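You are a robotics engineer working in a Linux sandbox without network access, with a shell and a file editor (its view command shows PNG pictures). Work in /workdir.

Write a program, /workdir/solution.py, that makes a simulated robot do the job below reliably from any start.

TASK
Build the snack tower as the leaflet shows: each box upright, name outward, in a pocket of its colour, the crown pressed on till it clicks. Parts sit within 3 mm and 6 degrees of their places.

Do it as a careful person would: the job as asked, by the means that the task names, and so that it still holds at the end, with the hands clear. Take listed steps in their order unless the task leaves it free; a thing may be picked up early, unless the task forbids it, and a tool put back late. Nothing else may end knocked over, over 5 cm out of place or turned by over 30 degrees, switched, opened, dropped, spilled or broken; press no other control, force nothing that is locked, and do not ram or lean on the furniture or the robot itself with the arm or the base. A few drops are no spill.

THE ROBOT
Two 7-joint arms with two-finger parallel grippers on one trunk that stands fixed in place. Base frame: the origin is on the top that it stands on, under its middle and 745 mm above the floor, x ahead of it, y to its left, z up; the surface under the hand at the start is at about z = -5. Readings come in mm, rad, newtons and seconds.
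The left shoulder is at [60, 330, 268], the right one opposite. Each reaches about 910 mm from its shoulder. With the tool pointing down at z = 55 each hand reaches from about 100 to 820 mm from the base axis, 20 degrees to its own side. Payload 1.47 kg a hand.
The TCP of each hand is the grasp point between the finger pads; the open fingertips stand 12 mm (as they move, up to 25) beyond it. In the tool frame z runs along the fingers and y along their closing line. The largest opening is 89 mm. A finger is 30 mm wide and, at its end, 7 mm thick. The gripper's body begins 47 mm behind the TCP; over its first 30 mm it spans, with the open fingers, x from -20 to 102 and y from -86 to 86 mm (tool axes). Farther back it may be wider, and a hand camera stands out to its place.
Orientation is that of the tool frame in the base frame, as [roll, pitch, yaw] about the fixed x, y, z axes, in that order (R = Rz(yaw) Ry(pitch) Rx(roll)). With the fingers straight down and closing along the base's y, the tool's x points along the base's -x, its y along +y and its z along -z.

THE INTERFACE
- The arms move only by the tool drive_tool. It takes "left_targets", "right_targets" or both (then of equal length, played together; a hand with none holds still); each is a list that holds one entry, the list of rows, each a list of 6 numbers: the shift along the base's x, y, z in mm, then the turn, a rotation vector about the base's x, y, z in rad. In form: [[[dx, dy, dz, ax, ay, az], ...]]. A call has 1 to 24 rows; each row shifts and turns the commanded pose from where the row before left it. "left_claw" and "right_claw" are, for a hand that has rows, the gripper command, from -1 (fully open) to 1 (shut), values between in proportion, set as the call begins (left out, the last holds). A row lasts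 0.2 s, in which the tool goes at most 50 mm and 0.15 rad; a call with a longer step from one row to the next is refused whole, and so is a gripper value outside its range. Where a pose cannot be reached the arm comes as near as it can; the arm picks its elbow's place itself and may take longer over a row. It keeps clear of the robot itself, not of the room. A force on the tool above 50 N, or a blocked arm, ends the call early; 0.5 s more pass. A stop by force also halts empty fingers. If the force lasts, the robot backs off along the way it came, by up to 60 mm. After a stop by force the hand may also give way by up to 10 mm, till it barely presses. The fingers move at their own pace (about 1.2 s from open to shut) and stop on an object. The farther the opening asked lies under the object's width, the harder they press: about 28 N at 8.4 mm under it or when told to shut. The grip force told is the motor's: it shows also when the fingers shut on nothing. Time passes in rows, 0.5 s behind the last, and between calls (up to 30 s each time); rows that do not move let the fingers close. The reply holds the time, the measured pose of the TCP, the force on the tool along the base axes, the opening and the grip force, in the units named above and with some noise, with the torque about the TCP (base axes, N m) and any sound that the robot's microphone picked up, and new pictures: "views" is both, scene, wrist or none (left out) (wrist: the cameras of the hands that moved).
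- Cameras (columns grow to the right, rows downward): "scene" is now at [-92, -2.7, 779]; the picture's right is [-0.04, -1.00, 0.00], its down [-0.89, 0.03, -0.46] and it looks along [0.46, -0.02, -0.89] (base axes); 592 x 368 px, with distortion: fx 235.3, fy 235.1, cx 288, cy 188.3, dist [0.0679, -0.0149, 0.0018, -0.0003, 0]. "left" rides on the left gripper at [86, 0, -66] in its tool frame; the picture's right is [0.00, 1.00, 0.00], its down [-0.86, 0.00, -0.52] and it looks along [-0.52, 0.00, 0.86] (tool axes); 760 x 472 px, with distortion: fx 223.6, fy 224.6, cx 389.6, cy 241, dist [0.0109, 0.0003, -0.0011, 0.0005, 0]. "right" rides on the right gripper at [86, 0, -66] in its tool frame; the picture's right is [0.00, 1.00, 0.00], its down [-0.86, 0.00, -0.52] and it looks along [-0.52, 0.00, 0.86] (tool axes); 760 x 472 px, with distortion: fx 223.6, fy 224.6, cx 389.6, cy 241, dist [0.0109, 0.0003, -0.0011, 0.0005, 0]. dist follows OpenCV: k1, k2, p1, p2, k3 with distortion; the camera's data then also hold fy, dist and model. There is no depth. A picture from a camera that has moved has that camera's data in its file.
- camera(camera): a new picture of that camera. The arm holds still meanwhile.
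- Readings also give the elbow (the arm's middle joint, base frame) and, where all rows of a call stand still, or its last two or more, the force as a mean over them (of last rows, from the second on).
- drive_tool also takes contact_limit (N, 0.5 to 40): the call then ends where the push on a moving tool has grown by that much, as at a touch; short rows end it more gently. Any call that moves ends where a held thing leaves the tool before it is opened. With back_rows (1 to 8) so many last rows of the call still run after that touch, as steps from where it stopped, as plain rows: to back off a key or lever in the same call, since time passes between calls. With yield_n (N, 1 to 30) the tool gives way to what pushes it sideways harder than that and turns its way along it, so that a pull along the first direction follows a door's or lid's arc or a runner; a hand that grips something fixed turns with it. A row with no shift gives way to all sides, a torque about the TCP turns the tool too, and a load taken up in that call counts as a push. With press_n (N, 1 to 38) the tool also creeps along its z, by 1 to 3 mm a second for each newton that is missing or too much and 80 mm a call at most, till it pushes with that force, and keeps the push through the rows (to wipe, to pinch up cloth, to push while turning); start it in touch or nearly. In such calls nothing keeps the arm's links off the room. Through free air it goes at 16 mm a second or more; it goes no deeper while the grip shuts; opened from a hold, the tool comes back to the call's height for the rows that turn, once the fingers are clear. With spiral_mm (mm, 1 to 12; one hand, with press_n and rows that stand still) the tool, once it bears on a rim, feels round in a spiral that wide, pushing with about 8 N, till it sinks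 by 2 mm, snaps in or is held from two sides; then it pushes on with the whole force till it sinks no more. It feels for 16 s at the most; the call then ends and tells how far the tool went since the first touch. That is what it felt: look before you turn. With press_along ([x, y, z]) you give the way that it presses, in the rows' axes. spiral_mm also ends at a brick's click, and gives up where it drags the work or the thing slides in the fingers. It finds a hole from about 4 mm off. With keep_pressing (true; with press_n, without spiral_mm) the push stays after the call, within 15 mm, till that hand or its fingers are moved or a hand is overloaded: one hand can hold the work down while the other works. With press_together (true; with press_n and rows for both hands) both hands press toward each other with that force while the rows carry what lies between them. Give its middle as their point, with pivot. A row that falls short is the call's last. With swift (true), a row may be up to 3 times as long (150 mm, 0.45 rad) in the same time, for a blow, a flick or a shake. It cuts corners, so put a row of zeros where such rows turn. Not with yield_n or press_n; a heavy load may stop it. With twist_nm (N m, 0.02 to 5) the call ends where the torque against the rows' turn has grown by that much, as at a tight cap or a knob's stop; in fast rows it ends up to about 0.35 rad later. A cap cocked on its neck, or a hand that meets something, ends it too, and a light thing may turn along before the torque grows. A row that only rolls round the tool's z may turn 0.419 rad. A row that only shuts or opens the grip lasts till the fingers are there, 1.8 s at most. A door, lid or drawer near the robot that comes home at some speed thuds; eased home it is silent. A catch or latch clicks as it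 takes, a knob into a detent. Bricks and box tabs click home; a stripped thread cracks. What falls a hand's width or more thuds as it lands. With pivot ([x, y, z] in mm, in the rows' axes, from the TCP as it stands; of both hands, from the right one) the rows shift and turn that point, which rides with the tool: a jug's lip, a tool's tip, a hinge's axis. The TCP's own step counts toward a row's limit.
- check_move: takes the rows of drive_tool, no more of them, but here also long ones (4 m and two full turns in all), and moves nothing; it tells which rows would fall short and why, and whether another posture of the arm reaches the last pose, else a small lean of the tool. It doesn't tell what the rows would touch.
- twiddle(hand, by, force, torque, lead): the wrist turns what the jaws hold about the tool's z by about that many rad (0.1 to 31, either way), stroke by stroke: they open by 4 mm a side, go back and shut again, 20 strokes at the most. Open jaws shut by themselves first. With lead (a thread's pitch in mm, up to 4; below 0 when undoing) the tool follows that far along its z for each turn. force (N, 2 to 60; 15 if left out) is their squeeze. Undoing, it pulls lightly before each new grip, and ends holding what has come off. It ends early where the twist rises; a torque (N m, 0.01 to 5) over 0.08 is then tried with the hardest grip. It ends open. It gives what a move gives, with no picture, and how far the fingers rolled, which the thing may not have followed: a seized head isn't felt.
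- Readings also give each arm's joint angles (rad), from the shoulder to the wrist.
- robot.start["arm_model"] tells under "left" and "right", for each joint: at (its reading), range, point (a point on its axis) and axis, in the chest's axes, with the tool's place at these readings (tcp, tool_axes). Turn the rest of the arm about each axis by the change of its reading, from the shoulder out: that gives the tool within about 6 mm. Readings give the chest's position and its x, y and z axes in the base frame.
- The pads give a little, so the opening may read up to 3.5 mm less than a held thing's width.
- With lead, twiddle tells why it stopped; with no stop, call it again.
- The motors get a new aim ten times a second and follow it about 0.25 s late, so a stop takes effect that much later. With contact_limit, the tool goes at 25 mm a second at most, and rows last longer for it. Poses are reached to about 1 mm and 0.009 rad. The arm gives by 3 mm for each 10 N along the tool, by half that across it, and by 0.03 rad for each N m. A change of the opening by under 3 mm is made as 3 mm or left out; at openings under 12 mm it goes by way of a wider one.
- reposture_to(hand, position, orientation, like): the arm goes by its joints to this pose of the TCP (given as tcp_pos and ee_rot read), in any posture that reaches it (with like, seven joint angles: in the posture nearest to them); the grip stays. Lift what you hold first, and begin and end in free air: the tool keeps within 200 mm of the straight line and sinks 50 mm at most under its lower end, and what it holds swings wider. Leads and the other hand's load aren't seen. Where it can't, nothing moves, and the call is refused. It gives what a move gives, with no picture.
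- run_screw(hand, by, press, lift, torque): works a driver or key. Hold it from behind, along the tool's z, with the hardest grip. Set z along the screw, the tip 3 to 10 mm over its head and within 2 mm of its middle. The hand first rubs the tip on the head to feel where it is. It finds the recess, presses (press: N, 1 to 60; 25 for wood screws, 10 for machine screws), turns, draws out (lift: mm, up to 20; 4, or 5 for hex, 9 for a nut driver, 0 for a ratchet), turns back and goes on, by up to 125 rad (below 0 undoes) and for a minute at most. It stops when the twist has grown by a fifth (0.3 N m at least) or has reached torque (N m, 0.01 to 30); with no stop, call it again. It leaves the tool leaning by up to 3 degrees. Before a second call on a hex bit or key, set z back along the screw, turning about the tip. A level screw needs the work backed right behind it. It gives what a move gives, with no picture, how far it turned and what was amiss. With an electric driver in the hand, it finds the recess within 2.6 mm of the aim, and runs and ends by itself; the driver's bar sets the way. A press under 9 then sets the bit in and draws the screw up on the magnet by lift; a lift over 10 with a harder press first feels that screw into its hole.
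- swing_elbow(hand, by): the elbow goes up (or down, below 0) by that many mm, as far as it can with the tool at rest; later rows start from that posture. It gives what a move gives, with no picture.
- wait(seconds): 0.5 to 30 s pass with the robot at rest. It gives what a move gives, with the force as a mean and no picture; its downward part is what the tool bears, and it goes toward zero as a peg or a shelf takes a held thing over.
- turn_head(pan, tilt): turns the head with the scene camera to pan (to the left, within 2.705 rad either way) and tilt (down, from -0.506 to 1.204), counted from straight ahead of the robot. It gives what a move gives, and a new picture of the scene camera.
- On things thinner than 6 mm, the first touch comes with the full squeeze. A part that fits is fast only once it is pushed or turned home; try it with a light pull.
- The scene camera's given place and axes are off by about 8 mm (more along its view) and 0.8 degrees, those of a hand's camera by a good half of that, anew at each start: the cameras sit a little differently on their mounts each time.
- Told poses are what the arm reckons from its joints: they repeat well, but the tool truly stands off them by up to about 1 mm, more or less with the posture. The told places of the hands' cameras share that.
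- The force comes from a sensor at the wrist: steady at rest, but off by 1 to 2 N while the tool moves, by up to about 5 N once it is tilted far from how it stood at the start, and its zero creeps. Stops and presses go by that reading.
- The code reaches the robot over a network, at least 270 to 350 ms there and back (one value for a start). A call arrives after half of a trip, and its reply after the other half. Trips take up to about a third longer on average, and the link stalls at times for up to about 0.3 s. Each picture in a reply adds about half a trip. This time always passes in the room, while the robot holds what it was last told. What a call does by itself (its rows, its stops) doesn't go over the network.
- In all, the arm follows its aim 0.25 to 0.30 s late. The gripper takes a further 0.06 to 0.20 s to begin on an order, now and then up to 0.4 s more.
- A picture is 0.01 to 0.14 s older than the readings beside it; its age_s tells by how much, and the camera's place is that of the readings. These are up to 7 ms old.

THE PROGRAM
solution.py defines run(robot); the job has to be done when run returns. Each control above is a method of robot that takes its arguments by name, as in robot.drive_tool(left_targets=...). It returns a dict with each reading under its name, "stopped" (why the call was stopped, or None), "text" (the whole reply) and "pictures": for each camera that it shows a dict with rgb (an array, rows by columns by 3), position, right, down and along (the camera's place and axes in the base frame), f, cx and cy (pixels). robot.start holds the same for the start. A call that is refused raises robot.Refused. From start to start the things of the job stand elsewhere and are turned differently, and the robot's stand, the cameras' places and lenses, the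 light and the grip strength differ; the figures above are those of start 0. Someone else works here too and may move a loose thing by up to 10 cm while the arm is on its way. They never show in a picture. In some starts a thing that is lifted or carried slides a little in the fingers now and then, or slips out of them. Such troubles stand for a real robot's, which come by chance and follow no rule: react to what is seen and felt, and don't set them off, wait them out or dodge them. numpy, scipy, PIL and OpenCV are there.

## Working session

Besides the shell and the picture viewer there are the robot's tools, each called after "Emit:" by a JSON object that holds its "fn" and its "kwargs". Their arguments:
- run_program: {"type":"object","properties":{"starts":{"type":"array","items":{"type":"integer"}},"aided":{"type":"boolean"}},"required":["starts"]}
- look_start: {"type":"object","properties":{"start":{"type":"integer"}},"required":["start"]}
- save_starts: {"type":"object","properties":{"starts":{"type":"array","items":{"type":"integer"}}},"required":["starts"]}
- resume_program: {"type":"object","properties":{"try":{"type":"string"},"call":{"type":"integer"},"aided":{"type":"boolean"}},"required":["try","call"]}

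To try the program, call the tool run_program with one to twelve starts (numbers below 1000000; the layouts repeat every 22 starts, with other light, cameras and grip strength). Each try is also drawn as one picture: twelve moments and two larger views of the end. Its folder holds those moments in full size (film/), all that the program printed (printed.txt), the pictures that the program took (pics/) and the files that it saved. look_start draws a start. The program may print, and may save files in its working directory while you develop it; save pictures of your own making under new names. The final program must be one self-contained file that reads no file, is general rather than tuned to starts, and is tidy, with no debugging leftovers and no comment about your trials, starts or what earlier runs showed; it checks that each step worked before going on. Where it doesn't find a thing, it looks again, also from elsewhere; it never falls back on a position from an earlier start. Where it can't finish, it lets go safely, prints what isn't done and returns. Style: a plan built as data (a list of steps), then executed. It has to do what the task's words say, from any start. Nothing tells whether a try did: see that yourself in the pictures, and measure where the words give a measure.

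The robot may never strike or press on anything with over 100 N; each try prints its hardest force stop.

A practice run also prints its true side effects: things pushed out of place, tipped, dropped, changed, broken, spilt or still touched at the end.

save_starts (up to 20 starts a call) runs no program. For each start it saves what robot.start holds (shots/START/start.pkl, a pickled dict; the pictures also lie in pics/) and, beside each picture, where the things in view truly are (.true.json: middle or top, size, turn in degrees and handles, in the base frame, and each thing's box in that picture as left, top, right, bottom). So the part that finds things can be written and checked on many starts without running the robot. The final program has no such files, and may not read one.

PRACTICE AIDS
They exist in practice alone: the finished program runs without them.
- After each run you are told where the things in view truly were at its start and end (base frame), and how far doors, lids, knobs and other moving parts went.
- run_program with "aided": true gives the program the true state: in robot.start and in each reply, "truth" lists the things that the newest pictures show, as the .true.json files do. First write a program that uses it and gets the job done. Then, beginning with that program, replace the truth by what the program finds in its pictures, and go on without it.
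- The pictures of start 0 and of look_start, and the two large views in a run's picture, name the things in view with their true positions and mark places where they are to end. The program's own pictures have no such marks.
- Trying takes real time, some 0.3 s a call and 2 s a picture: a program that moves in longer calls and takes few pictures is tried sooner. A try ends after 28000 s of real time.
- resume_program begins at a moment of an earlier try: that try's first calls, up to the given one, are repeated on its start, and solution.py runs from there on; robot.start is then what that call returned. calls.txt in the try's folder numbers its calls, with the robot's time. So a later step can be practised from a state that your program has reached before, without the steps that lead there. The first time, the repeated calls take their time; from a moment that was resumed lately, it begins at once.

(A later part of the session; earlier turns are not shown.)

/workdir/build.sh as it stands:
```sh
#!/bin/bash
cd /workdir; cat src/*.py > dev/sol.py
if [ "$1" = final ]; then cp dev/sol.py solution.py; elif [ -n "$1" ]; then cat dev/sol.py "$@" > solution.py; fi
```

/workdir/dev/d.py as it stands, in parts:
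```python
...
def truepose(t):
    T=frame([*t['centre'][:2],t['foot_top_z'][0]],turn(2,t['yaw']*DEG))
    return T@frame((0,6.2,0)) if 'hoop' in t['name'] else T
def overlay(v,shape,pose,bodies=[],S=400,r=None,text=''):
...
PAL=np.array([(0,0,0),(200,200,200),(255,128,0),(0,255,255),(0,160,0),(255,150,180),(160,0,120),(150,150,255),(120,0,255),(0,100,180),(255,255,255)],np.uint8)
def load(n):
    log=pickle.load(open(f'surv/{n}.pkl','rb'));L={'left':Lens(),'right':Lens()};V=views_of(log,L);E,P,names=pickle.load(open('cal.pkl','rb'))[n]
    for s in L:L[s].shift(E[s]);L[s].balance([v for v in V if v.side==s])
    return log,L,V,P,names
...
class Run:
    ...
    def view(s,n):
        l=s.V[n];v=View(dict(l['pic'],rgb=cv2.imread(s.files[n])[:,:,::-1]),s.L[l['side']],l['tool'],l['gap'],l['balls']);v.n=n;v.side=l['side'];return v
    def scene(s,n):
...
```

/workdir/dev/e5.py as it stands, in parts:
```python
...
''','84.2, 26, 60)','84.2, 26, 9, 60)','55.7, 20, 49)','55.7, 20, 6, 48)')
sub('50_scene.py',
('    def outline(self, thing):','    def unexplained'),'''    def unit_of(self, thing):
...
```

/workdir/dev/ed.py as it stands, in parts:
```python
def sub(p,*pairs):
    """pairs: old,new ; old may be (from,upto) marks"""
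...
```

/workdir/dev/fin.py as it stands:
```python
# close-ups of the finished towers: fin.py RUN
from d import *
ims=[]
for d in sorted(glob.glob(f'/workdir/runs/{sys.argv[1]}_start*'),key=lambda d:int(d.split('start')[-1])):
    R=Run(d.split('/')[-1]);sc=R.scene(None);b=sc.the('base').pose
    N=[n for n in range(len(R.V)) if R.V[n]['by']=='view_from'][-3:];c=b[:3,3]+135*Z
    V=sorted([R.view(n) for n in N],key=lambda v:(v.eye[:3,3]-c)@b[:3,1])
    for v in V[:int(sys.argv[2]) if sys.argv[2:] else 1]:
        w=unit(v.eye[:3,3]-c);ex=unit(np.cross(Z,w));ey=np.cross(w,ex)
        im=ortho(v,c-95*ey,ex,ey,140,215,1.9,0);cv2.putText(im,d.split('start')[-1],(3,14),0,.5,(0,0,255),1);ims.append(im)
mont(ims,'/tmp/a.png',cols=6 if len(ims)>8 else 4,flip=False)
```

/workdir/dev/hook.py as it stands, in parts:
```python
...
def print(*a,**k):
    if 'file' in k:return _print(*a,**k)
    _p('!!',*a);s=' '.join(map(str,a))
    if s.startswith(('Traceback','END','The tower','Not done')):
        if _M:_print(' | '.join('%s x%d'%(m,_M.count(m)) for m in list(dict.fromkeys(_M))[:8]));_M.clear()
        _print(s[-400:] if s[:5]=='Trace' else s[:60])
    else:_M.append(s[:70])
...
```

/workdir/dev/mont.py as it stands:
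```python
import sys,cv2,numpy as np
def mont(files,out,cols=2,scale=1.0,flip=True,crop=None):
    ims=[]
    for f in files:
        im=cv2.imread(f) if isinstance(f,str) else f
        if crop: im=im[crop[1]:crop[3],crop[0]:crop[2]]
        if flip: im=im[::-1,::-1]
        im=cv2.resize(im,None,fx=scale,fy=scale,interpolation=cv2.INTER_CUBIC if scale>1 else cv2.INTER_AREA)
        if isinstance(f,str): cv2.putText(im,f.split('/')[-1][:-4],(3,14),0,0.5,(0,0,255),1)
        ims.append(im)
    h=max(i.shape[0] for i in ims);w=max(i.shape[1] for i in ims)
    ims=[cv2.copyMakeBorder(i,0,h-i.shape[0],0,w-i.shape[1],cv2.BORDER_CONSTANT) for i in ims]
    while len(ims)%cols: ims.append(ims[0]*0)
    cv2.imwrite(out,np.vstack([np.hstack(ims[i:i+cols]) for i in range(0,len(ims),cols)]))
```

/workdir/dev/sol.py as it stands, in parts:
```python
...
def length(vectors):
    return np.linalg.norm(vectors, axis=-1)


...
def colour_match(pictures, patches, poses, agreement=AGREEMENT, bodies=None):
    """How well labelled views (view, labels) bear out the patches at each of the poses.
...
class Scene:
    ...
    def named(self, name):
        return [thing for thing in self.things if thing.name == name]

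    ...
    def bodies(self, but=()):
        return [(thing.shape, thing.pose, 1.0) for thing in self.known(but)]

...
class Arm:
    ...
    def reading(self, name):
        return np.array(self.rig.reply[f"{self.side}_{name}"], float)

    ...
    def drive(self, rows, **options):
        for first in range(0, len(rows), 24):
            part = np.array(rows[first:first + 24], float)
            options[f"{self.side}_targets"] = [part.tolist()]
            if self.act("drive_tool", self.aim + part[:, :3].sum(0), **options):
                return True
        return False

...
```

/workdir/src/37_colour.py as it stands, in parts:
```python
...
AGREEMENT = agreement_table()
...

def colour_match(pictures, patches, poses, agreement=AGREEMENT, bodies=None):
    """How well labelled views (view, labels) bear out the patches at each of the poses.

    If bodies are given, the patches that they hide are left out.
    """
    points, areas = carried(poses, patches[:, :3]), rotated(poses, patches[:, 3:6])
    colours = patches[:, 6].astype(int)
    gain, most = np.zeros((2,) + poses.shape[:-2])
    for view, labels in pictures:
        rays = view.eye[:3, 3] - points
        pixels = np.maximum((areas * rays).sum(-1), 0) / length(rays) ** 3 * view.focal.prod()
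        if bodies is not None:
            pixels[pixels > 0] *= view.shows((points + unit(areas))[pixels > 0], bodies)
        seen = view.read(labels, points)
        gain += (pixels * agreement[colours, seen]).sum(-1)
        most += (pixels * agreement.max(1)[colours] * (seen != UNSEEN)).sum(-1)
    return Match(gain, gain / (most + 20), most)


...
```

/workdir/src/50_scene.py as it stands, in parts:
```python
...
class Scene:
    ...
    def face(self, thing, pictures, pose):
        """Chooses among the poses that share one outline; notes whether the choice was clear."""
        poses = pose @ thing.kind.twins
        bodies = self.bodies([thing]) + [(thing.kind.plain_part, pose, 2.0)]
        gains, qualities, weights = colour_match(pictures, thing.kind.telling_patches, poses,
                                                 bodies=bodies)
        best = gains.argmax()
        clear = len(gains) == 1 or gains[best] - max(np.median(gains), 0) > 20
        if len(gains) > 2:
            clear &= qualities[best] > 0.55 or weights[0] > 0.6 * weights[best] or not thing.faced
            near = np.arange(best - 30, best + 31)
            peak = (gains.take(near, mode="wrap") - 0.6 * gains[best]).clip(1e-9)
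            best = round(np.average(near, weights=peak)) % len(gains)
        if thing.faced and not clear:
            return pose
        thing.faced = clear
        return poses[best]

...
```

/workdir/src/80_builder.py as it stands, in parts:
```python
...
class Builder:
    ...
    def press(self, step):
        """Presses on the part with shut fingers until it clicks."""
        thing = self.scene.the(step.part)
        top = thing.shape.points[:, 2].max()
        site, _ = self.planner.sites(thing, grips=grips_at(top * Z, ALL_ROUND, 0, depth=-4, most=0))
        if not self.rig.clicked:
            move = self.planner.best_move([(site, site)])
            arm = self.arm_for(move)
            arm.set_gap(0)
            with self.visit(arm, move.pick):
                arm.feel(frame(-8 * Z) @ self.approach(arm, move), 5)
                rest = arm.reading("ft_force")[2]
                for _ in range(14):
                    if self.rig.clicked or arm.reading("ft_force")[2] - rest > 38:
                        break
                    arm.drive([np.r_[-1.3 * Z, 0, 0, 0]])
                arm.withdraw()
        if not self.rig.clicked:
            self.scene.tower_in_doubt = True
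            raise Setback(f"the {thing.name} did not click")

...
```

Emit:
{"fn": "resume_program", "kwargs": {"try": "025_start19", "call": 487, "aided": true}}

```text
start 19: the program ran to its end; ended at 1088 s after 29 calls; force stops 0; side effects: none; picture: runs/026_start19/film.png
truly, at the start (base frame, mm): tower base middle [335.0, -1.0, 13.0], turned -82.0 degrees; tower drum middle [504.0, 128.0, 45.0], turned 3.0 degrees; upper tier middle [522.0, -189.0, 38.0], turned -87.0 degrees; wafer snack box middle [136.0, 71.0, 35.0], turned 82.0 degrees; cracker snack box middle [380.0, 166.0, 35.0], turned -104.0 degrees; wafer snack box middle [225.0, 225.0, 35.0], turned -100.0 degrees; cracker snack box middle [85.0, 148.0, 35.0], turned 20.0 degrees; wafer snack box middle [409.0, 295.0, 35.0], turned 171.0 degrees; cracker snack box middle [169.0, -48.0, 35.0], turned -78.0 degrees; wafer snack box middle [257.0, 145.0, 35.0], turned 137.0 degrees; cracker snack box middle [305.0, 319.0, 35.0], turned -3.0 degrees; coconut snack box middle [237.0, 301.0, 28.0], turned 106.0 degrees; coconut snack box middle [426.0, 366.0, 28.0], turned 131.0 degrees; coconut snack box middle [524.0, 22.0, 28.0], turned -127.0 degrees; coconut snack box middle [278.0, 219.0, 28.0], turned 54.0 degrees; large ribbon hoop middle [304.0, -245.0, 16.0], turned -86.0 degrees
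truly, at the end (base frame, mm): tower base middle [336.0, -1.0, 13.0], turned -82.0 degrees; tower drum middle [336.0, -1.0, 59.0], turned -172.0 degrees; upper tier middle [336.0, -1.0, 131.0], turned 7.0 degrees; wafer snack box middle [403.0, 8.0, 49.0], turned 98.0 degrees; cracker snack box middle [390.0, -41.0, 49.0], turned 53.0 degrees; wafer snack box middle [326.0, 67.0, 49.0], turned -172.0 degrees; cracker snack box middle [377.0, 55.0, 49.0], turned 143.0 degrees; wafer snack box middle [346.0, -69.0, 49.0], turned 8.0 degrees; cracker snack box middle [295.0, -54.0, 49.0], turned -37.0 degrees; wafer snack box middle [269.0, -10.0, 49.0], turned -82.0 degrees; cracker snack box middle [281.0, 40.0, 49.0], turned -127.0 degrees; coconut snack box middle [332.0, 35.0, 126.0], turned -173.0 degrees; coconut snack box middle [341.0, -37.0, 126.0], turned 7.0 degrees; coconut snack box middle [372.0, 4.0, 126.0], turned 97.0 degrees; coconut snack box middle [300.0, -5.0, 126.0], turned -83.0 degrees; large ribbon hoop middle [330.0, -2.0, 46.0], turned -82.0 degrees
0 [ 0.   0.  -0.1  0.  -0.1  0. ] [-0.2  0.2  2.1] [-0.02, 0.02, -0.01] 0.0 None
1 [ 0.1 -0.3 -0.1  0.  -0.1  0. ] [-0.6  0.6  3.8] [-0.02, 0.04, -0.02] 0.0 None
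2 [ 0.3 -0.3 -0.1 -0.2 -0.1 -0.2] [-1.4  0.6  6.9] [-0.02, 0.07, -0.01] 0.0 None
3 [ 0.1 -0.4 -0.1 -0.2 -0.2 -0.1] [-0.8  0.8  8.1] [-0.01, 0.04, -0.02] 0.0 None
4 [ 0.6 -0.9 -0.2 -0.3 -0.2 -0.2] [-1.7  1.   9.9] [-0.02, 0.09, -0.01] 0.0 None
5 [ 0.8 -1.5  0.1 -0.4 -0.3 -0.2] [-1.5  1.6 12.8] [0.01, 0.1, -0.02] 0.0 None
6 [ 0.9 -1.4  0.1 -0.5 -0.4 -0.1] [-1.9  1.6 14.2] [0.0, 0.12, -0.01] 0.0 None
7 [ 1.1 -1.8  0.1 -0.5 -0.4 -0.1] [-2.3  1.6 15.8] [0.03, 0.11, -0.01] 0.0 None
8 [ 1.5 -2.1 -0.1 -0.6 -0.4 -0.1] [-2.8  2.1 19. ] [0.02, 0.16, -0.01] 0.0 None
9 [ 1.3 -2.3 -0.1 -0.6 -0.5 -0.1] [-2.6  2.3 20.4] [0.04, 0.14, -0.01] 0.0 None
10 [ 1.6 -2.8 -0.1 -0.6 -0.5 -0.1] [-2.9  2.7 22.1] [0.06, 0.18, -0.02] 0.0 None
11 [ 1.8 -3.  -0.1 -0.7 -0.6 -0.1] [-3.2  2.5 24.9] [0.07, 0.19, -0.01] 0.0 None
12 [ 2.5 -3.7 -0.2 -0.7 -0.6 -0.1] [-3.4  3.2 26.7] [0.09, 0.21, -0.02] 0.0 None
13 [ 3.  -4.  -0.2 -0.8 -0.6 -0.1] [-3.8  3.  28.1] [0.1, 0.2, -0.02] 0.0 None
14 [ 2.9 -4.  -0.4 -0.9 -0.7 -0.1] [-3.9  2.8 30.9] [0.09, 0.19, -0.02] 0.0 snap
ry:_run(robot)
        ~~~~^^^^^^^
  File "solution.py", line 2243, in run
    if not builder.do(step):
           ~~~~~~~~~~^^^^^^
  File "solution.py", line 2327, in _do2
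    return _do(b,step)
  File "solution.py", line 2218, in do
    getattr(self, step.action)(step)
    ~~~~~~~~~~~~~~~~~~~~~~~~~~^^^^^^
  File "solution.py", line 2355, in _press
    raise RuntimeError('end')
RuntimeError: end

END real 71 cpu 1 sim 1087 calls 516 pics 3
```

```bash
cd /workdir && python - <<'E'
import sys;sys.path.insert(0,'dev')
from ed import sub
sub('src/80_builder.py','''                rest = arm.reading("ft_force")[2]
                for _ in range(14):
                    if self.rig.clicked or arm.reading("ft_force")[2] - rest > 38:
                        break
                    arm.drive([np.r_[-1.3 * Z, 0, 0, 0]])
''','''                rest, touch = arm.reading("ft_force")[2], arm.reading("tcp_pos")
                for _ in range(30):
                    drift = arm.reading("tcp_pos") - touch
                    if self.rig.clicked or arm.reading("ft_force")[2] - rest > 40 or length(drift) > 9:
                        break
                    arm.drive([np.r_[-0.5 * drift[:2], -1.3, 0, 0, 0]])
''')
E
cat dev/ed.py; for s in 13 33; do awk '/STEP.*inspect base/{f=1} /STEP.*fit large/{f=0} f' runs/025_start$s/trace.txt | grep -v "feel\|yellow" | cut -c1-170 | head -60; echo; done
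```

```text
def sub(p,*pairs):
    """pairs: old,new ; old may be (from,upto) marks"""
    p=p if p[0]=='/' else '/workdir/src/'+p;s=open(p).read()
    for a,b in zip(pairs[::2],pairs[1::2]):
        if isinstance(a,tuple):
            i=s.index(a[0]);j=s.index(a[1],i+1) if a[1] else len(s);s=s[:i]+b+s[j:]
        else:
            assert s.count(a)==1,(a,s.count(a));s=s.replace(a,b)
    open(p,'w').write(s)
STEP call 258 t578 inspect base
   track base [68, 69, 70] OK m1.42 q0.87 s0.90 w45712 n3053 [-0.6 -0.4  0.7  0.   0.   0.1]
   track drum [68, 69, 70] OK m1.73 q1.06 s1.09 w10570 n510 [ 0.1  0.1  0.1 -0.1 -0.1  0.2] off [ 0.   0.1 -0.1 -0.  -0.1 -0.2]
   track green box [68, 69, 70] OK m1.59 q0.90 s1.05 w4660 n275 [ 0.8  0.5  0.1 -0.2  0.3  0.9] off [-0.5 -0.8 -0.1 -0.3  0.2 -0.9]
   track green box [68, 69, 70] OK m1.57 q0.86 s1.05 w4025 n259 [-0.2  0.9  0.2 -0.1 -0.2 -0.6] off [-0.1 -0.9 -0.2 -0.1  0.2  0.6]
   track green box [68, 69, 70] OK m1.77 q1.14 s1.08 w2849 n233 [-0.   0.   0.2 -0.2 -0.4  0.5] off [ 0.   0.  -0.2 -0.3 -0.3 -0.4]
   track green box [68, 69, 70] OK m1.51 q0.73 s1.07 w3681 n263 [  -0.5   -0.1    0.4   -1.    -0.6 -179.9] off [  0.5  -0.   -0.4  -0.1  -0.3 179.9]
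!! inspect base: a green box is out of its seat
MOVE call 268 t605 green box left 315 c2 w18 g0 lean 0/0 [295.8 -33.9  13. ] [296.2 -33.6  13.5]
   track green box [71] OK m1.70 q1.13 s1.02 w1169 n66 [-0.5 -0.7 -0.8 -0.   0.   0. ]
   track green box [72] OK m1.90 q1.41 s1.12 w2806 n63 [ 1.1 -0.1 -1.4  0.   0.   0.1]
   held gap 17.1 F 13.7 [-0.2  0.   0.   0.   0.   0. ]
   track green box [73] OK m1.64 q1.19 s0.92 w3575 n24 [-0.9  0.   1.2  0.   0.1  0. ]
   track base [73] OK m1.47 q0.86 s0.96 w12414 n870 [ 0.5  0.4 -0.7  0.   0.   0.1]
   track green box [74] OK m1.56 q1.29 s0.79 w3510 n18 [-0.5  0.   1.  -0.  -0.3 -0. ]
   track base [74] OK m1.48 q0.99 s0.88 w24707 n696 [ 0.1 -0.3 -0.2  0.   0.   0.1]
   track green box [75] OK m1.58 q1.29 s0.81 w3085 n18 [-0.6 -0.   1.1 -0.  -0.2 -0. ]
   track base [75] OK m1.49 q0.99 s0.90 w25753 n691 [ 0.   0.1  0.   0.  -0.  -0. ]
   track green box [76] OK m1.54 q1.25 s0.78 w3943 n18 [-0.6 -0.   1.  -0.  -0.4 -0. ]
   track base [76] OK m1.48 q0.98 s0.90 w24729 n695 [ 0.   0.5  0.2  0.  -0.  -0. ]
   track green box [77] OK m1.47 q1.26 s0.72 w3009 n17 [-0.6 -0.   0.6  0.  -0.5 -0. ]
   track base [77] OK m1.47 q1.00 s0.87 w24463 n692 [ 0.1 -0.4 -0.3  0.   0.   0. ]
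   track green box [78] OK m1.53 q1.25 s0.78 w3091 n19 [ 0.  -0.   0.8 -0.   0.1  0. ]
   track base [78] OK m1.46 q0.96 s0.89 w27311 n706 [ 0.1  0.   0.1  0.   0.  -0. ]
   track green box [79] OK m1.54 q1.20 s0.82 w3297 n18 [-0.   0.   1.1  0.   0.2  0. ]
   track base [79] OK m1.43 q0.91 s0.88 w23311 n710 [-0.2  0.2  0.2 -0.  -0.   0. ]
   track base [80] OK m1.46 q0.82 s0.97 w12378 n871 [-0.1  0.   0.   0.   0.  -0.1]
   track green box [80] OK m1.74 q1.00 s1.13 w1263 n68 [-0.6 -0.5  0.3 -0.  -0.   0.3]
   track base [81, 82, 83] OK m1.46 q0.89 s0.93 w47868 n3038 [ 0.5  0.3  0.8 -0.  -0.  -0. ]
   track drum [81, 82, 83] OK m1.72 q1.08 s1.07 w11103 n510 [-0.1 -0.2  0.   0.1  0.  -1.2] off [ 0.1  0.2 -0.   0.  -0.2  1.2]
   track green box [81, 82, 83] OK m1.54 q0.82 s1.05 w3484 n264 [-0.9  0.1  0.3 -0.  -0.2  0.9] off [-0.3 -0.9 -0.3 -0.2  0.1 -0.9]
   track green box [81, 82, 83] OK m1.60 q0.93 s1.04 w4595 n274 [-0.1 -1.   0.2  0.3  0.3  0.1] off [-0.3 -0.9 -0.2 -0.1  0.4 -0.1]
   track green box [81, 82, 83] OK m1.53 q0.75 s1.08 w4544 n262 [-0.3  0.3  0.2  0.2 -0.2 -0.4] off [-0.1  0.4 -0.2  0.1 -0.3  0.4]
   track green box [81, 82, 83] OK m1.79 q1.09 s1.13 w2678 n230 [  0.6   1.3   0.5   0.9   1.3 179.6] off [   0.    -1.5   -0.5   -0.4   -1.1 -179.6]
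!! inspect base: a green box is out of its seat
MOVE call 319 t707 green box left 315 c2 w18 g0 lean 1/0 [295.3 -32.5  12.9] [296.3 -33.5  13.4]
   track green box [84] OK m1.87 q1.23 s1.13 w1076 n74 [-0.5 -0.6 -0.9 -0.   0.  -0.1]
   track green box [85] OK m2.00 q1.35 s1.22 w2706 n68 [ 0.6 -0.4 -0.8  0.  -0.   0.2]
   held gap 17.1 F 12.1 [ 0.3  0.  -0.5  0.   0.   0. ]
   track green box [86] OK m1.67 q1.24 s0.93 w4336 n24 [-0.3  0.   0.7 -0.   0.2 -0. ]
   track base [86] OK m1.44 q0.79 s0.97 w11700 n869 [ 0.2  0.6 -0.6  0.   0.   0. ]
   track green box [87] OK m2.02 q1.27 s1.26 w2735 n18 [ 0.9 -0.   0.5  0.   0.7 -0. ]
   track base [87] OK m1.47 q0.95 s0.90 w25653 n695 [ 0.3 -0.1 -0.2 -0.  -0.   0.1]
   track base [88] OK m1.47 q0.84 s0.97 w11284 n875 [ 0.   0.2  0.1  0.  -0.  -0.1]
   track green box [88] OK m1.70 q0.95 s1.13 w1221 n65 [ 0.2 -0.6  0.5 -0.   0.   0.6]
   POSTURE 343 [-0.75, 0.01, 0.9, 1.56, 0.29, 2.1, 0.86] [-0.21, 0.0, 0.35, 1.56, 0.3, 2.1, 0.85]
   track base [89, 90, 91] OK m1.47 q0.87 s0.94 w47097 n3011 [-0.6  0.6  0.8 -0.  -0.  -0. ]
   track drum [89, 90, 91] OK m1.74 q1.07 s1.10 w11007 n511 [ 0.1 -0.   0.  -0.1  0.  -0.4] off [ 0.   0.1 -0.  -0.1 -0.1  0.4]
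   track green box [89, 90, 91] OK m1.58 q0.88 s1.05 w4062 n267 [-0.1 -1.   0.4  0.2  0.   0.8] off [-0.1 -1.  -0.4 -0.2  0.1 -0.8]
   track green box [89, 90, 91] OK m1.58 q0.91 s1.03 w4325 n278 [ 1.2 -0.8  0.3  0.6  0.3 -0.1] off [ 0.5 -1.3 -0.3 -0.4 -0.5  0.1]
   track green box [89, 90, 91] OK m1.50 q0.70 s1.08 w2731 n256 [-0.1 -0.6  0.1  0.1  0.3 -0.3] off [ 0.   0.6 -0.1  0.1 -0.3  0.3]
   track green box [89, 90, 91] OK m1.72 q1.01 s1.12 w3153 n248 [ 0.  -0.5  0.3  0.2  0.3  0.7] off [-0.5  0.1 -0.3  0.3  0.1 -0.7]

STEP call 266 t563 inspect base
   track base [72, 73, 74] OK m1.45 q0.88 s0.93 w45604 n3040 [ 0.9 -0.2  0.3  0.   0.   0. ]
   track drum [72, 73, 74] OK m1.74 q1.06 s1.10 w10393 n510 [ 0.4 -0.1 -0.1  0.   0.   0.9] off [ 0.1 -0.4  0.1 -0.  -0.  -0.9]
   track green box [72, 73, 74] OK m1.80 q1.07 s1.16 w3108 n251 [ 0.1 -0.4  0.  -0.2 -0.   0.1] off [ 0.2 -0.3 -0.   0.2  0.1 -0.1]
   track green box [72, 73, 74] OK m1.56 q0.78 s1.09 w3768 n285 [-0.1  0.2 -0.  -0.5 -0.4  0.4] off [ 0.  -0.3  0.  -0.7  0.  -0.4]
   track green box [72, 73, 74] OK m1.53 q0.81 s1.05 w3871 n263 [ 0.  -0.   0.3 -0.1 -0.5 -0.6] off [-0.1 -0.  -0.3 -0.3 -0.4  0.6]
   track green box [72, 73, 74] OK m1.51 q0.71 s1.09 w3155 n261 [   0.4    0.6    0.2    0.    -0.7 -179.5] off [ -0.2  -0.7  -0.2   0.4   0.3 179.5]
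!! inspect base: a green box is out of its seat
MOVE call 276 t587 green box left 315 c2 w18 g0 lean 0/0 [277.6  30.   11.1] [278.1  29.4  11.2]
   track green box [75] OK m1.95 q1.33 s1.17 w1121 n70 [-0.8  0.1 -0.3 -0.  -0.  -0.5]
   track green box [76] OK m2.01 q1.42 s1.23 w2751 n63 [ 0.6 -0.3 -0.5 -0.   0.  -0.1]
   held gap 17.2 F 11.1 [-0.3  0.   0.1  0.   0.   0. ]
   track green box [77] OK m2.03 q1.41 s1.25 w4007 n24 [0.1 0.  0.6 0.  0.1 0. ]
   track base [77] OK m1.51 q0.83 s1.01 w12064 n869 [ 0.7  0.8 -0.1 -0.   0.   0.1]
   track green box [78] OK m1.86 q1.39 s1.08 w3283 n18 [ 0.   0.   0.3  0.   0.2 -0. ]
   track base [78] OK m1.57 q0.97 s0.99 w28676 n686 [-0.1 -0.4  0.1 -0.   0.   0.1]
   track base [79] OK m1.52 q0.84 s1.01 w11810 n867 [ 0.   0.2  0.2  0.   0.  -0.1]
   track green box [79] OK m1.60 q0.81 s1.11 w1144 n68 [-0.7  0.1  0.6  0.   0.  -0.1]
   track base [80, 81, 82] OK m1.45 q0.87 s0.93 w47165 n2990 [ 0.4  0.8 -0.1 -0.  -0.  -0. ]
   track drum [80, 81, 82] OK m1.68 q1.04 s1.06 w10582 n510 [ 0.2  0.2 -0.1  0.1  0.   0.1] off [ 0.1 -0.2  0.1  0.  -0.  -0.1]
   track green box [80, 81, 82] OK m1.59 q0.83 s1.09 w4160 n255 [ 1.5 -0.6  0.2  0.6  0.4  0.1] off [ 1.3 -1.  -0.2 -0.  -0.7 -0.1]
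   track green box [80, 81, 82] OK m1.52 q0.83 s1.02 w3656 n264 [ 0.  -0.2  0.3  0.2 -0.  -0.7] off [-0.2 -0.1 -0.3 -0.1  0.2  0.7]
   track green box [80, 81, 82] OK m1.93 q1.22 s1.20 w2968 n206 [ 1.3 -1.4 -0.1  1.5  0.8  0.7] off [-0.4 -1.9  0.1 -1.7 -0.  -0.7]
   track green box [80, 81, 82] OK m1.03 q0.22 s0.90 w3989 n275 [  0.1   1.    0.3  -0.1   1.5 179.9] off [   0.6   -0.9   -0.3    0.2   -1.3 -179.9]
!! inspect base: a green box is out of its seat
MOVE call 308 t661 green box left 315 c2 w18 g0 lean 1/0 [277.   29.4  10.9] [278.1  29.4  11.2]
   track green box [83] OK m1.93 q1.32 s1.15 w1044 n66 [-1.  -0.7 -0.2 -0.  -0.   0.5]
   track green box [84] OK m1.95 q1.39 s1.17 w2323 n62 [ 1.2 -0.  -1.   0.   0.  -0.3]
   held gap 17.2 F 11.3 [ 0.1  0.  -0.5  0.   0.   0. ]
   track green box [85] OK m1.73 q1.39 s0.95 w3897 n24 [-0.7 -0.   0.6 -0.  -0.1 -0. ]
   track base [85] OK m1.47 q0.81 s0.99 w11007 n873 [0.6 0.7 0.3 0.  0.  0.1]
   track green box [86] OK m1.96 q1.40 s1.18 w3457 n19 [-0.8 -0.   0.9 -0.   0.   0. ]
   track base [86] OK m1.50 q0.94 s0.93 w23787 n691 [-0.3 -0.1 -0.2 -0.  -0.   0.1]
   track green box [87] OK m1.83 q1.42 s1.05 w3174 n19 [-0.3 -0.   0.9 -0.   0.1  0. ]
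   track base [87] OK m1.47 q0.90 s0.93 w23909 n695 [ 0.3 -0.1 -0.   0.  -0.  -0. ]
   track base [88] OK m1.50 q0.85 s0.99 w12492 n885 [-0.2  0.1  0.1 -0.   0.  -0. ]
   track green box [88] OK m1.60 q0.76 s1.15 w918 n68 [-1.  -1.   0.3 -0.   0.  -0.4]
   track base [89, 90, 91] OK m1.47 q0.87 s0.95 w44966 n3008 [-0.1  0.6  0.1  0.  -0.  -0.1]
   track drum [89, 90, 91] OK m1.68 q1.03 s1.06 w10273 n510 [ 0.2  0.3 -0.1 -0.   0.  -0.7] off [ 0.1 -0.3  0.1 -0.  -0.   0.7]
   track green box [89, 90, 91] OK m1.50 q0.77 s1.03 w3741 n265 [ 1.2 -0.1  0.2  0.2  0.2 -0. ] off [ 0.7 -1.  -0.2 -0.  -0.3  0. ]
   track green box [89, 90, 91] OK m1.51 q0.79 s1.04 w3913 n255 [ 0.3 -0.4  0.2  0.4  0.1 -0.9] off [-0.5  0.  -0.2 -0.2  0.4  0.9]
   track green box [89, 90, 91] OK m1.91 q1.21 s1.19 w3124 n210 [ 1.1 -1.8 -0.2  1.7  0.8 -1.2] off [ 0.1 -2.1  0.2 -1.9 -0.3  1.2]
   track green box [89, 90, 91] OK m1.57 q0.90 s1.03 w4584 n276 [ 0.1  1.3  0.3 -0.1 -0.1 -0. ] off [ 0.8 -1.  -0.3 -0.1  0.   0. ]
Traceback (most recent call last):
  File "<stdin>", line 3, in <module>
  File "/workdir/dev/ed.py", line 3, in sub
    p=p if p[0]=='/' else '/workdir/src/'+p;s=open(p).read()
                                              ~~~~^^^
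FileNotFoundError: [Errno 2] No such file or directory: '/workdir/src/src/80_builder.py'
```

```bash
cd /workdir/dev && python - <<'E'
from ed import sub
sub('80_builder.py','''                rest = arm.reading("ft_force")[2]
                for _ in range(14):
                    if self.rig.clicked or arm.reading("ft_force")[2] - rest > 38:
                        break
                    arm.drive([np.r_[-1.3 * Z, 0, 0, 0]])
''','''                rest, touch = arm.reading("ft_force")[2], arm.reading("tcp_pos")
                for _ in range(30):
                    drift = arm.reading("tcp_pos") - touch
                    if self.rig.clicked or arm.reading("ft_force")[2] - rest > 40 or length(drift) > 9:
                        break
                    arm.drive([np.r_[-0.5 * drift[:2], -1.3, 0, 0, 0]])
''')
E
../build.sh; cat > t50.py <<'E'
from d import *
ims=[]
for run,N in (('025_start13',(68,69,70)),('025_start33',(72,73,74))):
    R=Run(run);sc=R.scene(N[0]);t=[t for t in sc.named('green box') if t.seat.turned==315][0]
    for n in N:
        v=R.view(n);P=t.pose@t.kind.twins
        print(run,n,colour_match([(v,v.labels)],t.kind.telling_patches,P,bodies=sc.bodies([t])))
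        ims.append(overlay(v,t.shape,t.pose,sc.bodies([t]),260))
        w=copy(v);w.rgb=PAL[v.labels][:,:,::-1];ims.append(overlay(w,t.shape,t.pose,sc.bodies([t]),260))
mont(ims,'/tmp/a.png',cols=6,flip=False)
E
OMP_NUM_THREADS=1 python t50.py
```

```text
025_start13 68 Match(gain=array([ 951.76, 1213.07]), quality=array([0.5 , 0.73]), weight=array([1884.37, 1645.64]))
025_start13 69 Match(gain=array([206.87,  33.7 ]), quality=array([0.24, 0.03]), weight=array([ 837.95, 1203.61]))
025_start13 70 Match(gain=array([598.34, 568.36]), quality=array([0.62, 0.49]), weight=array([ 938.79, 1144.83]))
025_start33 72 Match(gain=array([312.36,   3.82]), quality=array([0.42, 0.  ]), weight=array([ 728.56, 1056.06]))
025_start33 73 Match(gain=array([610.44, 669.11]), quality=array([0.64, 0.62]), weight=array([ 927.7 , 1066.66]))
025_start33 74 Match(gain=array([ 938.53, 1143.85]), quality=array([0.52, 0.71]), weight=array([1789.44, 1593.47]))
```

View /tmp/a.png

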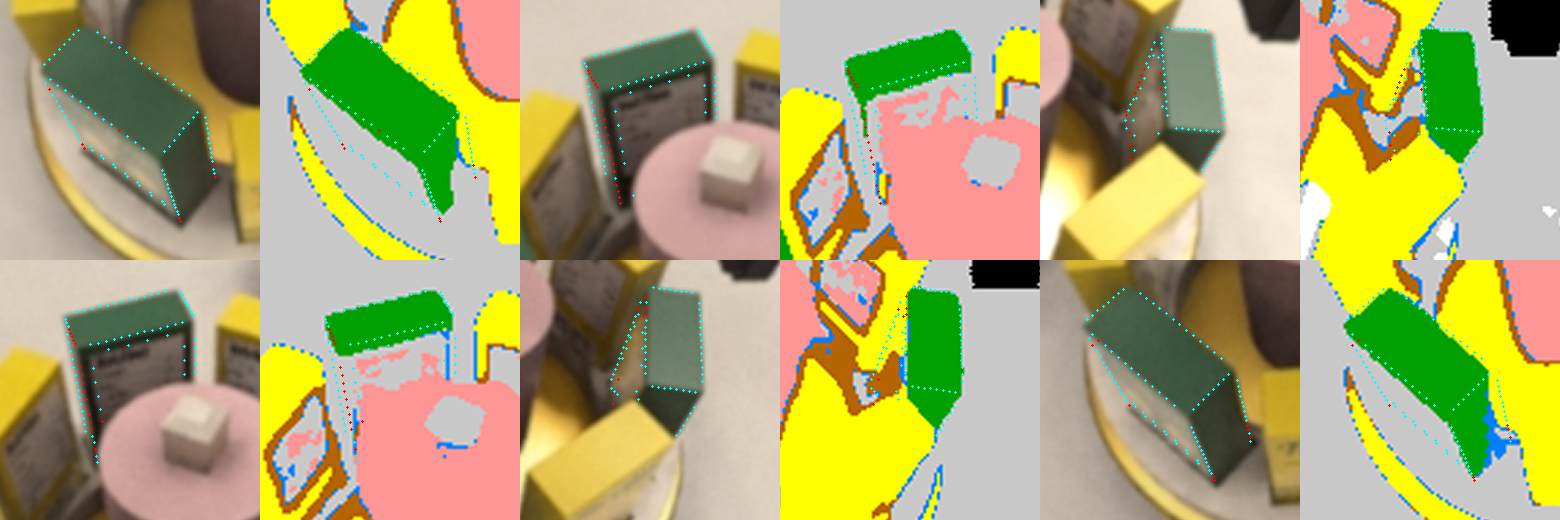

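```bash
cd /workdir/dev && python - <<'E'
from ed import sub
sub('37_colour.py','def colour_match(pictures, patches, poses, agreement=AGREEMENT, bodies=None):','def colour_match(pictures, patches, poses, agreement=AGREEMENT, bodies=None, grazing=0.0):',
'''    If bodies are given, the patches that they hide are left out.
''','''    Left out are the patches that the bodies hide, and those seen at under the grazing angle.
''',
'''        pixels = np.maximum((areas * rays).sum(-1), 0) / length(rays) ** 3 * view.focal.prod()
''','''        ranges = length(rays)
        facing = (areas * rays).sum(-1) / ranges - grazing * length(patches[:, 3:6])
        pixels = np.maximum(facing, 0) / ranges ** 2 * view.focal.prod()
''')
E
../build.sh; cat > t51.py <<'E'
from d import *
out=[]
for d in sorted(glob.glob('/workdir/runs/02[25]_*'))[int(sys.argv[1])::2]:
    R=Run(d.split('/')[-1]);by=[v['by'] for v in R.V]
    sets=[('s',list(range(22)))]+[('a',[n]) for n in range(len(by)) if by[n]=='approach']+[('i',[n-2,n-1,n]) for n in range(25,len(by)) if by[n-2:n+1]==['view_from']*3 and len(R.V[n].get('tracked',[]))>4]
    for kind,N in sets:
        sc=R.scene(22 if kind=='s' else min(N[-1]+1,len(by)-1));tr=R.V[N[-1]].get('tracked',[])
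        ts=[sc.things[i] for i,_,_ in tr if 'box' in sc.things[i].name and sc.things[i].pose is not None]
        if kind=='a':ts=ts[:1]
        if not ts:continue
        V=[R.view(n) for n in N];T=[x for n in N for x in R.V[n]['truth'] if 'box' in x['name']]
        for t in ts:
            x=min(T,key=lambda x:length(np.array(x['centre'][:2])-t.pose[:2,3])) if T else None
            if x is None or length(np.array(x['centre'][:2])-t.pose[:2,3])>5 or t.pose[2,2]<.9:continue
            s=1 if truepose(x)[:3,0]@t.pose[:3,0]>0 else -1
            g=[s*-np.diff(colour_match([(v,v.labels) for v in V],t.kind.telling_patches,t.pose@t.kind.twins,bodies=sc.bodies([t]),grazing=gr).gain)[0] for gr in (0,.2,.3,.4)]
            out.append((d[-11:],kind,N[0],t.name,g))
pickle.dump(out,open(f'/tmp/f{sys.argv[1]}.pkl','wb'))
E
export OMP_NUM_THREADS=1; python t51.py 0 & python t51.py 1; wait; cat > t52.py <<'E'
import pickle,numpy as np
np.set_printoptions(suppress=True,precision=0,linewidth=170)
o=sum([pickle.load(open(f'/tmp/f{k}.pkl','rb')) for k in (0,1)],[])
for kind in 'sai':
  for nm in ('yellow','green','purple'):
    G=np.array([x[4] for x in o if x[1]==kind and nm in x[3]])
    print(kind,nm,len(G),*[np.percentile(G[:,k],[0,2,10,50]) for k in range(G.shape[1])])
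E
python t52.py
```

```text
s yellow 40 [ 462.  590.  776. 2603.] [  58.  102.  272. 1384.] [ -1.  56. 161. 814.] [ -0.  37.  95. 456.]
s green 41 [ 598.  693. 1060. 3059.] [ 166.  234.  469. 1918.] [  26.   61.  246. 1262.] [  0.  21. 130. 652.]
s purple 40 [ 336.  338.  576. 2286.] [  36.  138.  240. 1240.] [-11.  73. 142. 806.] [-34.  -7.  72. 552.]
a yellow 155 [-0. -0. -0.  0.] [-3. -0. -0.  0.] [-0. -0. -0.  0.] [-4. -0. -0.  0.]
a green 174 [-0. -0. -0. -0.] [-0. -0. -0. -0.] [-0. -0. -0. -0.] [-0. -0. -0. -0.]
a purple 146 [  -0.   -0.  363. 1006.] [ -2.  -0. 153. 484.] [ -0.  -0.  16. 240.] [-2. -0. -0. 38.]
i yellow 88 [-11. 105. 174. 734.] [-135.  -84.   22.  151.] [-126. -102.  -35.  106.] [-74. -64. -23.  75.]
i green 88 [-48.  67. 249. 669.] [119. 130. 193. 383.] [ 86.  98. 138. 282.] [ 60.  65.  94. 206.]
i purple 64 [ 18.  36. 123. 655.] [ 22.  36.  66. 279.] [ 17.  25.  47. 110.] [ 3. 13. 26. 47.]
```

```bash
cd /workdir/dev && python - <<'E'
from ed import sub
sub('37_colour.py','def colour_match(pictures, patches, poses, agreement=AGREEMENT, bodies=None, grazing=0.0):','def colour_match(pictures, patches, poses, agreement=AGREEMENT, bodies=None):',
'''    Left out are the patches that the bodies hide, and those seen at under the grazing angle.
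''','''    If bodies are given, the patches that they hide are left out.
''','''        ranges = length(rays)
        facing = (areas * rays).sum(-1) / ranges - grazing * length(patches[:, 3:6])
        pixels = np.maximum(facing, 0) / ranges ** 2 * view.focal.prod()
''',
'''        pixels = np.maximum((areas * rays).sum(-1), 0) / length(rays) ** 3 * view.focal.prod()
''')
sub('50_scene.py','''        clear = len(gains) == 1 or gains[best] - max(np.median(gains), 0) > 20
        if len(gains) > 2:
            clear &= qualities[best] > 0.55 or weights[0] > 0.6 * weights[best] or not thing.faced
''','''        lead = gains[best] - max(np.median(gains), 0)
        clear = len(gains) == 1 or lead > 65
        if len(gains) > 2:
            clear = lead > 20 and (qualities[best] > 0.55 or weights[0] > 0.6 * weights[best]
                                   or not thing.faced)
''')
E
../build.sh; cd ..; grep -h "slipped\|left the tool" runs/02[25]_*/trace.txt | cut -c1-150; for s in 27 30; do grep -B8 -A14 "slipped" runs/025_start$s/trace.txt | cut -c1-170; echo; done; grep -c "LOST" runs/025_*/trace.txt
```

```text
   call 75 reposture_to stopped (left hand): the held thing left the tool; the commanded pose is now the measured one thud
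!! fit yellow box: the yellow box slipped out of the hand
   call 269 drive_tool stopped in row 6 (right hand): the held thing left the tool; the commanded pose is now the measured one None
!! fit green box: the green box slipped out of the hand
   call 263 reposture_to stopped (left hand): the held thing left the tool; the commanded pose is now the measured one thud
!! fit green box: the green box slipped out of the hand
   call 223 drive_tool stopped in row 6 (left hand): the held thing left the tool; the commanded pose is now the measured one thud
!! fit green box: the green box slipped out of the hand
   call 201 drive_tool stopped in row 6 (left hand): the held thing left the tool; the commanded pose is now the measured one None
!! fit green box: the green box slipped out of the hand
   track green box [60] OK m1.87 q1.17 s1.17 w966 n69 [ 0.3 -0.2 -0.3  0.  -0.  -0.4]
MOVE call 211 t460 green box left 315 c3 w18 g0 lean 15/15 [154.1 -66.3  -3.1] [ 273.3 -359.4   10.9]
   POSTURE 216 [1.22, 0.04, 0.06, 2.09, 0.1, 1.26, 0.35] [0.92, 0.04, 0.37, 2.09, 0.09, 1.25, 0.36]
   track green box [61] OK m2.07 q1.40 s1.29 w1733 n93 [ 0.7  0.  -0.8  0.  -0.   0.1]
   track green box [62] OK m2.08 q1.42 s1.30 w3611 n90 [ 0.1 -0.2  0.4  0.  -0.   0. ]
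   feel (5,) False [-0.5  0.1 -0.7 -0.   0.  -0.3] [ 1.2 -1.   0.3]
   held gap 17.3 F 10.8 [ 0.2  0.  -0.4  0.   0.   0. ]
   call 223 drive_tool stopped in row 6 (left hand): the held thing left the tool; the commanded pose is now the measured one thud
!! fit green box: the green box slipped out of the hand
   POSTURE 225 [-1.28, 0.02, 1.48, 1.18, -0.12, 2.12, 0.52] [-0.63, 0.0, 0.8, 1.18, -0.1, 2.12, 0.51]
MOVE call 234 t514 green box left 315 c3 w18 g0 lean 15/15 [154.3 -67.4  -2.9] [ 273.3 -359.4   10.9]
   track green box [66] OK m2.08 q1.37 s1.30 w1802 n92 [ 0.4 -0.6 -0.6 -0.1  0.  -0.3]
   track green box [67] OK m2.07 q1.42 s1.29 w4191 n89 [-0.3  0.2  0.6  0.1  0.   0.2]
   feel (5,) False [-0.3 -0.3  0.   0.3 -0.  -0.1] [ 1.3 -1.   0.1]
   held gap 17.3 F 10.5 [0.  0.  0.2 0.  0.  0. ]
   track green box [68] OK m2.10 q1.39 s1.32 w4596 n24 [ 0.3 -0.   0.2 -0.   0.1 -0. ]
   track base [68] OK m1.51 q0.94 s0.95 w13468 n800 [ 0.1  0.4 -0.4  0.   0.   0.1]
   feel (5,) False [-0.5 -0.1 -0.1 -0.   0.1  0.1] [-0.4  0.4 -0.4]
   track green box [69] OK m2.10 q1.40 s1.32 w4263 n20 [ 0.1 -0.  -0.2 -0.   0.1 -0. ]
   track base [69] OK m1.46 q0.95 s0.89 w31310 n583 [ 0.  -0.   0.   0.   0.   0.1]
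   feel (1.2, 3) False [-0.9  0.1 -0.2 -0.2 -0.3  0.1] [-0.5  0.4 -0.5]
   feel (2, 4) True [-0.6 -0.3  4.   0.   0.1  0.2] [-0.2  0.5  0.1]
   track base [70] OK m1.51 q0.92 s0.96 w14038 n803 [-0.1  0.1 -0.3 -0.  -0.  -0.1]

   track base [56] OK m1.48 q0.89 s0.95 w8615 n737 [-0.5  0.  -0.1 -0.  -0.  -0.1]
   track green box [56] OK m1.78 q0.94 s1.21 w882 n67 [ 0.1 -0.3 -0.2  0.   0.   0.2]
MOVE call 192 t416 green box left 225 c1 w18 g0 lean 0/0 [ 412.1 -200.2   -4. ] [ 235.4 -169.8   10.7]
   track green box [57] OK m2.05 q1.33 s1.27 w1149 n88 [ 0.7  0.3 -0.6  0.  -0.   0.4]
   track green box [58] OK m2.07 q1.38 s1.29 w2648 n88 [ 0.1 -0.3  0.3 -0.  -0.  -0. ]
   feel (5,) False [-0.3  0.2  0.1 -0.4 -0.   0. ] [0.2 0.8 0. ]
   held gap 17.2 F 11.1 [-0.1  0.   0.3  0.   0.   0. ]
   call 201 drive_tool stopped in row 6 (left hand): the held thing left the tool; the commanded pose is now the measured one None
!! fit green box: the green box slipped out of the hand
MOVE call 212 t459 green box left 225 c1 w18 g0 lean 0/0 [ 412.2 -200.8   -3.8] [ 235.4 -169.8   10.7]
   track green box [62] OK m2.07 q1.38 s1.29 w1199 n90 [ 0.4  0.5 -0.3  0.  -0.  -0.5]
   track green box [63] OK m2.07 q1.41 s1.29 w2575 n88 [-0.1 -0.1  0.4  0.  -0.   0. ]
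   feel (5,) False [-0.2  0.  -0.1  0.2  0.1 -0.1] [0.8 0.2 0. ]
   held gap 17.6 F 10.0 [-0.1  0.   0.   0.   0.   0. ]
   track green box [64] OK m1.93 q1.35 s1.15 w2875 n24 [ 0.3 -0.   0.  -0.   0.5 -0. ]
   track base [64] OK m1.50 q0.92 s0.95 w11268 n791 [ 0.2  0.1  0.6  0.  -0.  -0. ]
   feel (5,) False [-0.3 -0.3 -0.6  0.1  0.   0.1] [-0.1  0.  -0.3]
   track green box [65] OK m1.81 q1.42 s1.03 w2642 n18 [ 0.2 -0.  -0.2  0.   0.7 -0. ]
   track base [65] OK m1.38 q1.00 s0.78 w22587 n671 [ 0.2 -0.1 -0.4  0.  -0.  -0.1]
   feel (1.2, 3) False [-0.3 -0.3 -0.4  0.1  0.  -0. ] [0.1 0.3 0.1]
   feel (2, 4) True [ 0.1 -0.6  3.6 -0.4 -0.3 -0. ] [0.4 0.1 0. ]
   track base [66] OK m1.52 q0.95 s0.95 w10319 n810 [ 0.   0.1  0.4 -0.  -0.   0.1]
   track green box [66] OK m1.67 q0.95 s1.10 w904 n67 [-0.5  0.1  0.3  0.   0.  -0.7]

runs/025_start13/trace.txt:1
runs/025_start17/trace.txt:0
runs/025_start19/trace.txt:0
runs/025_start21/trace.txt:0
runs/025_start27/trace.txt:0
runs/025_start30/trace.txt:0
runs/025_start31/trace.txt:0
runs/025_start33/trace.txt:0
runs/025_start38/trace.txt:0
```

```bash
cd /workdir/dev && OMP_NUM_THREADS=1 python fin.py 025
```

```text
(no output)
```

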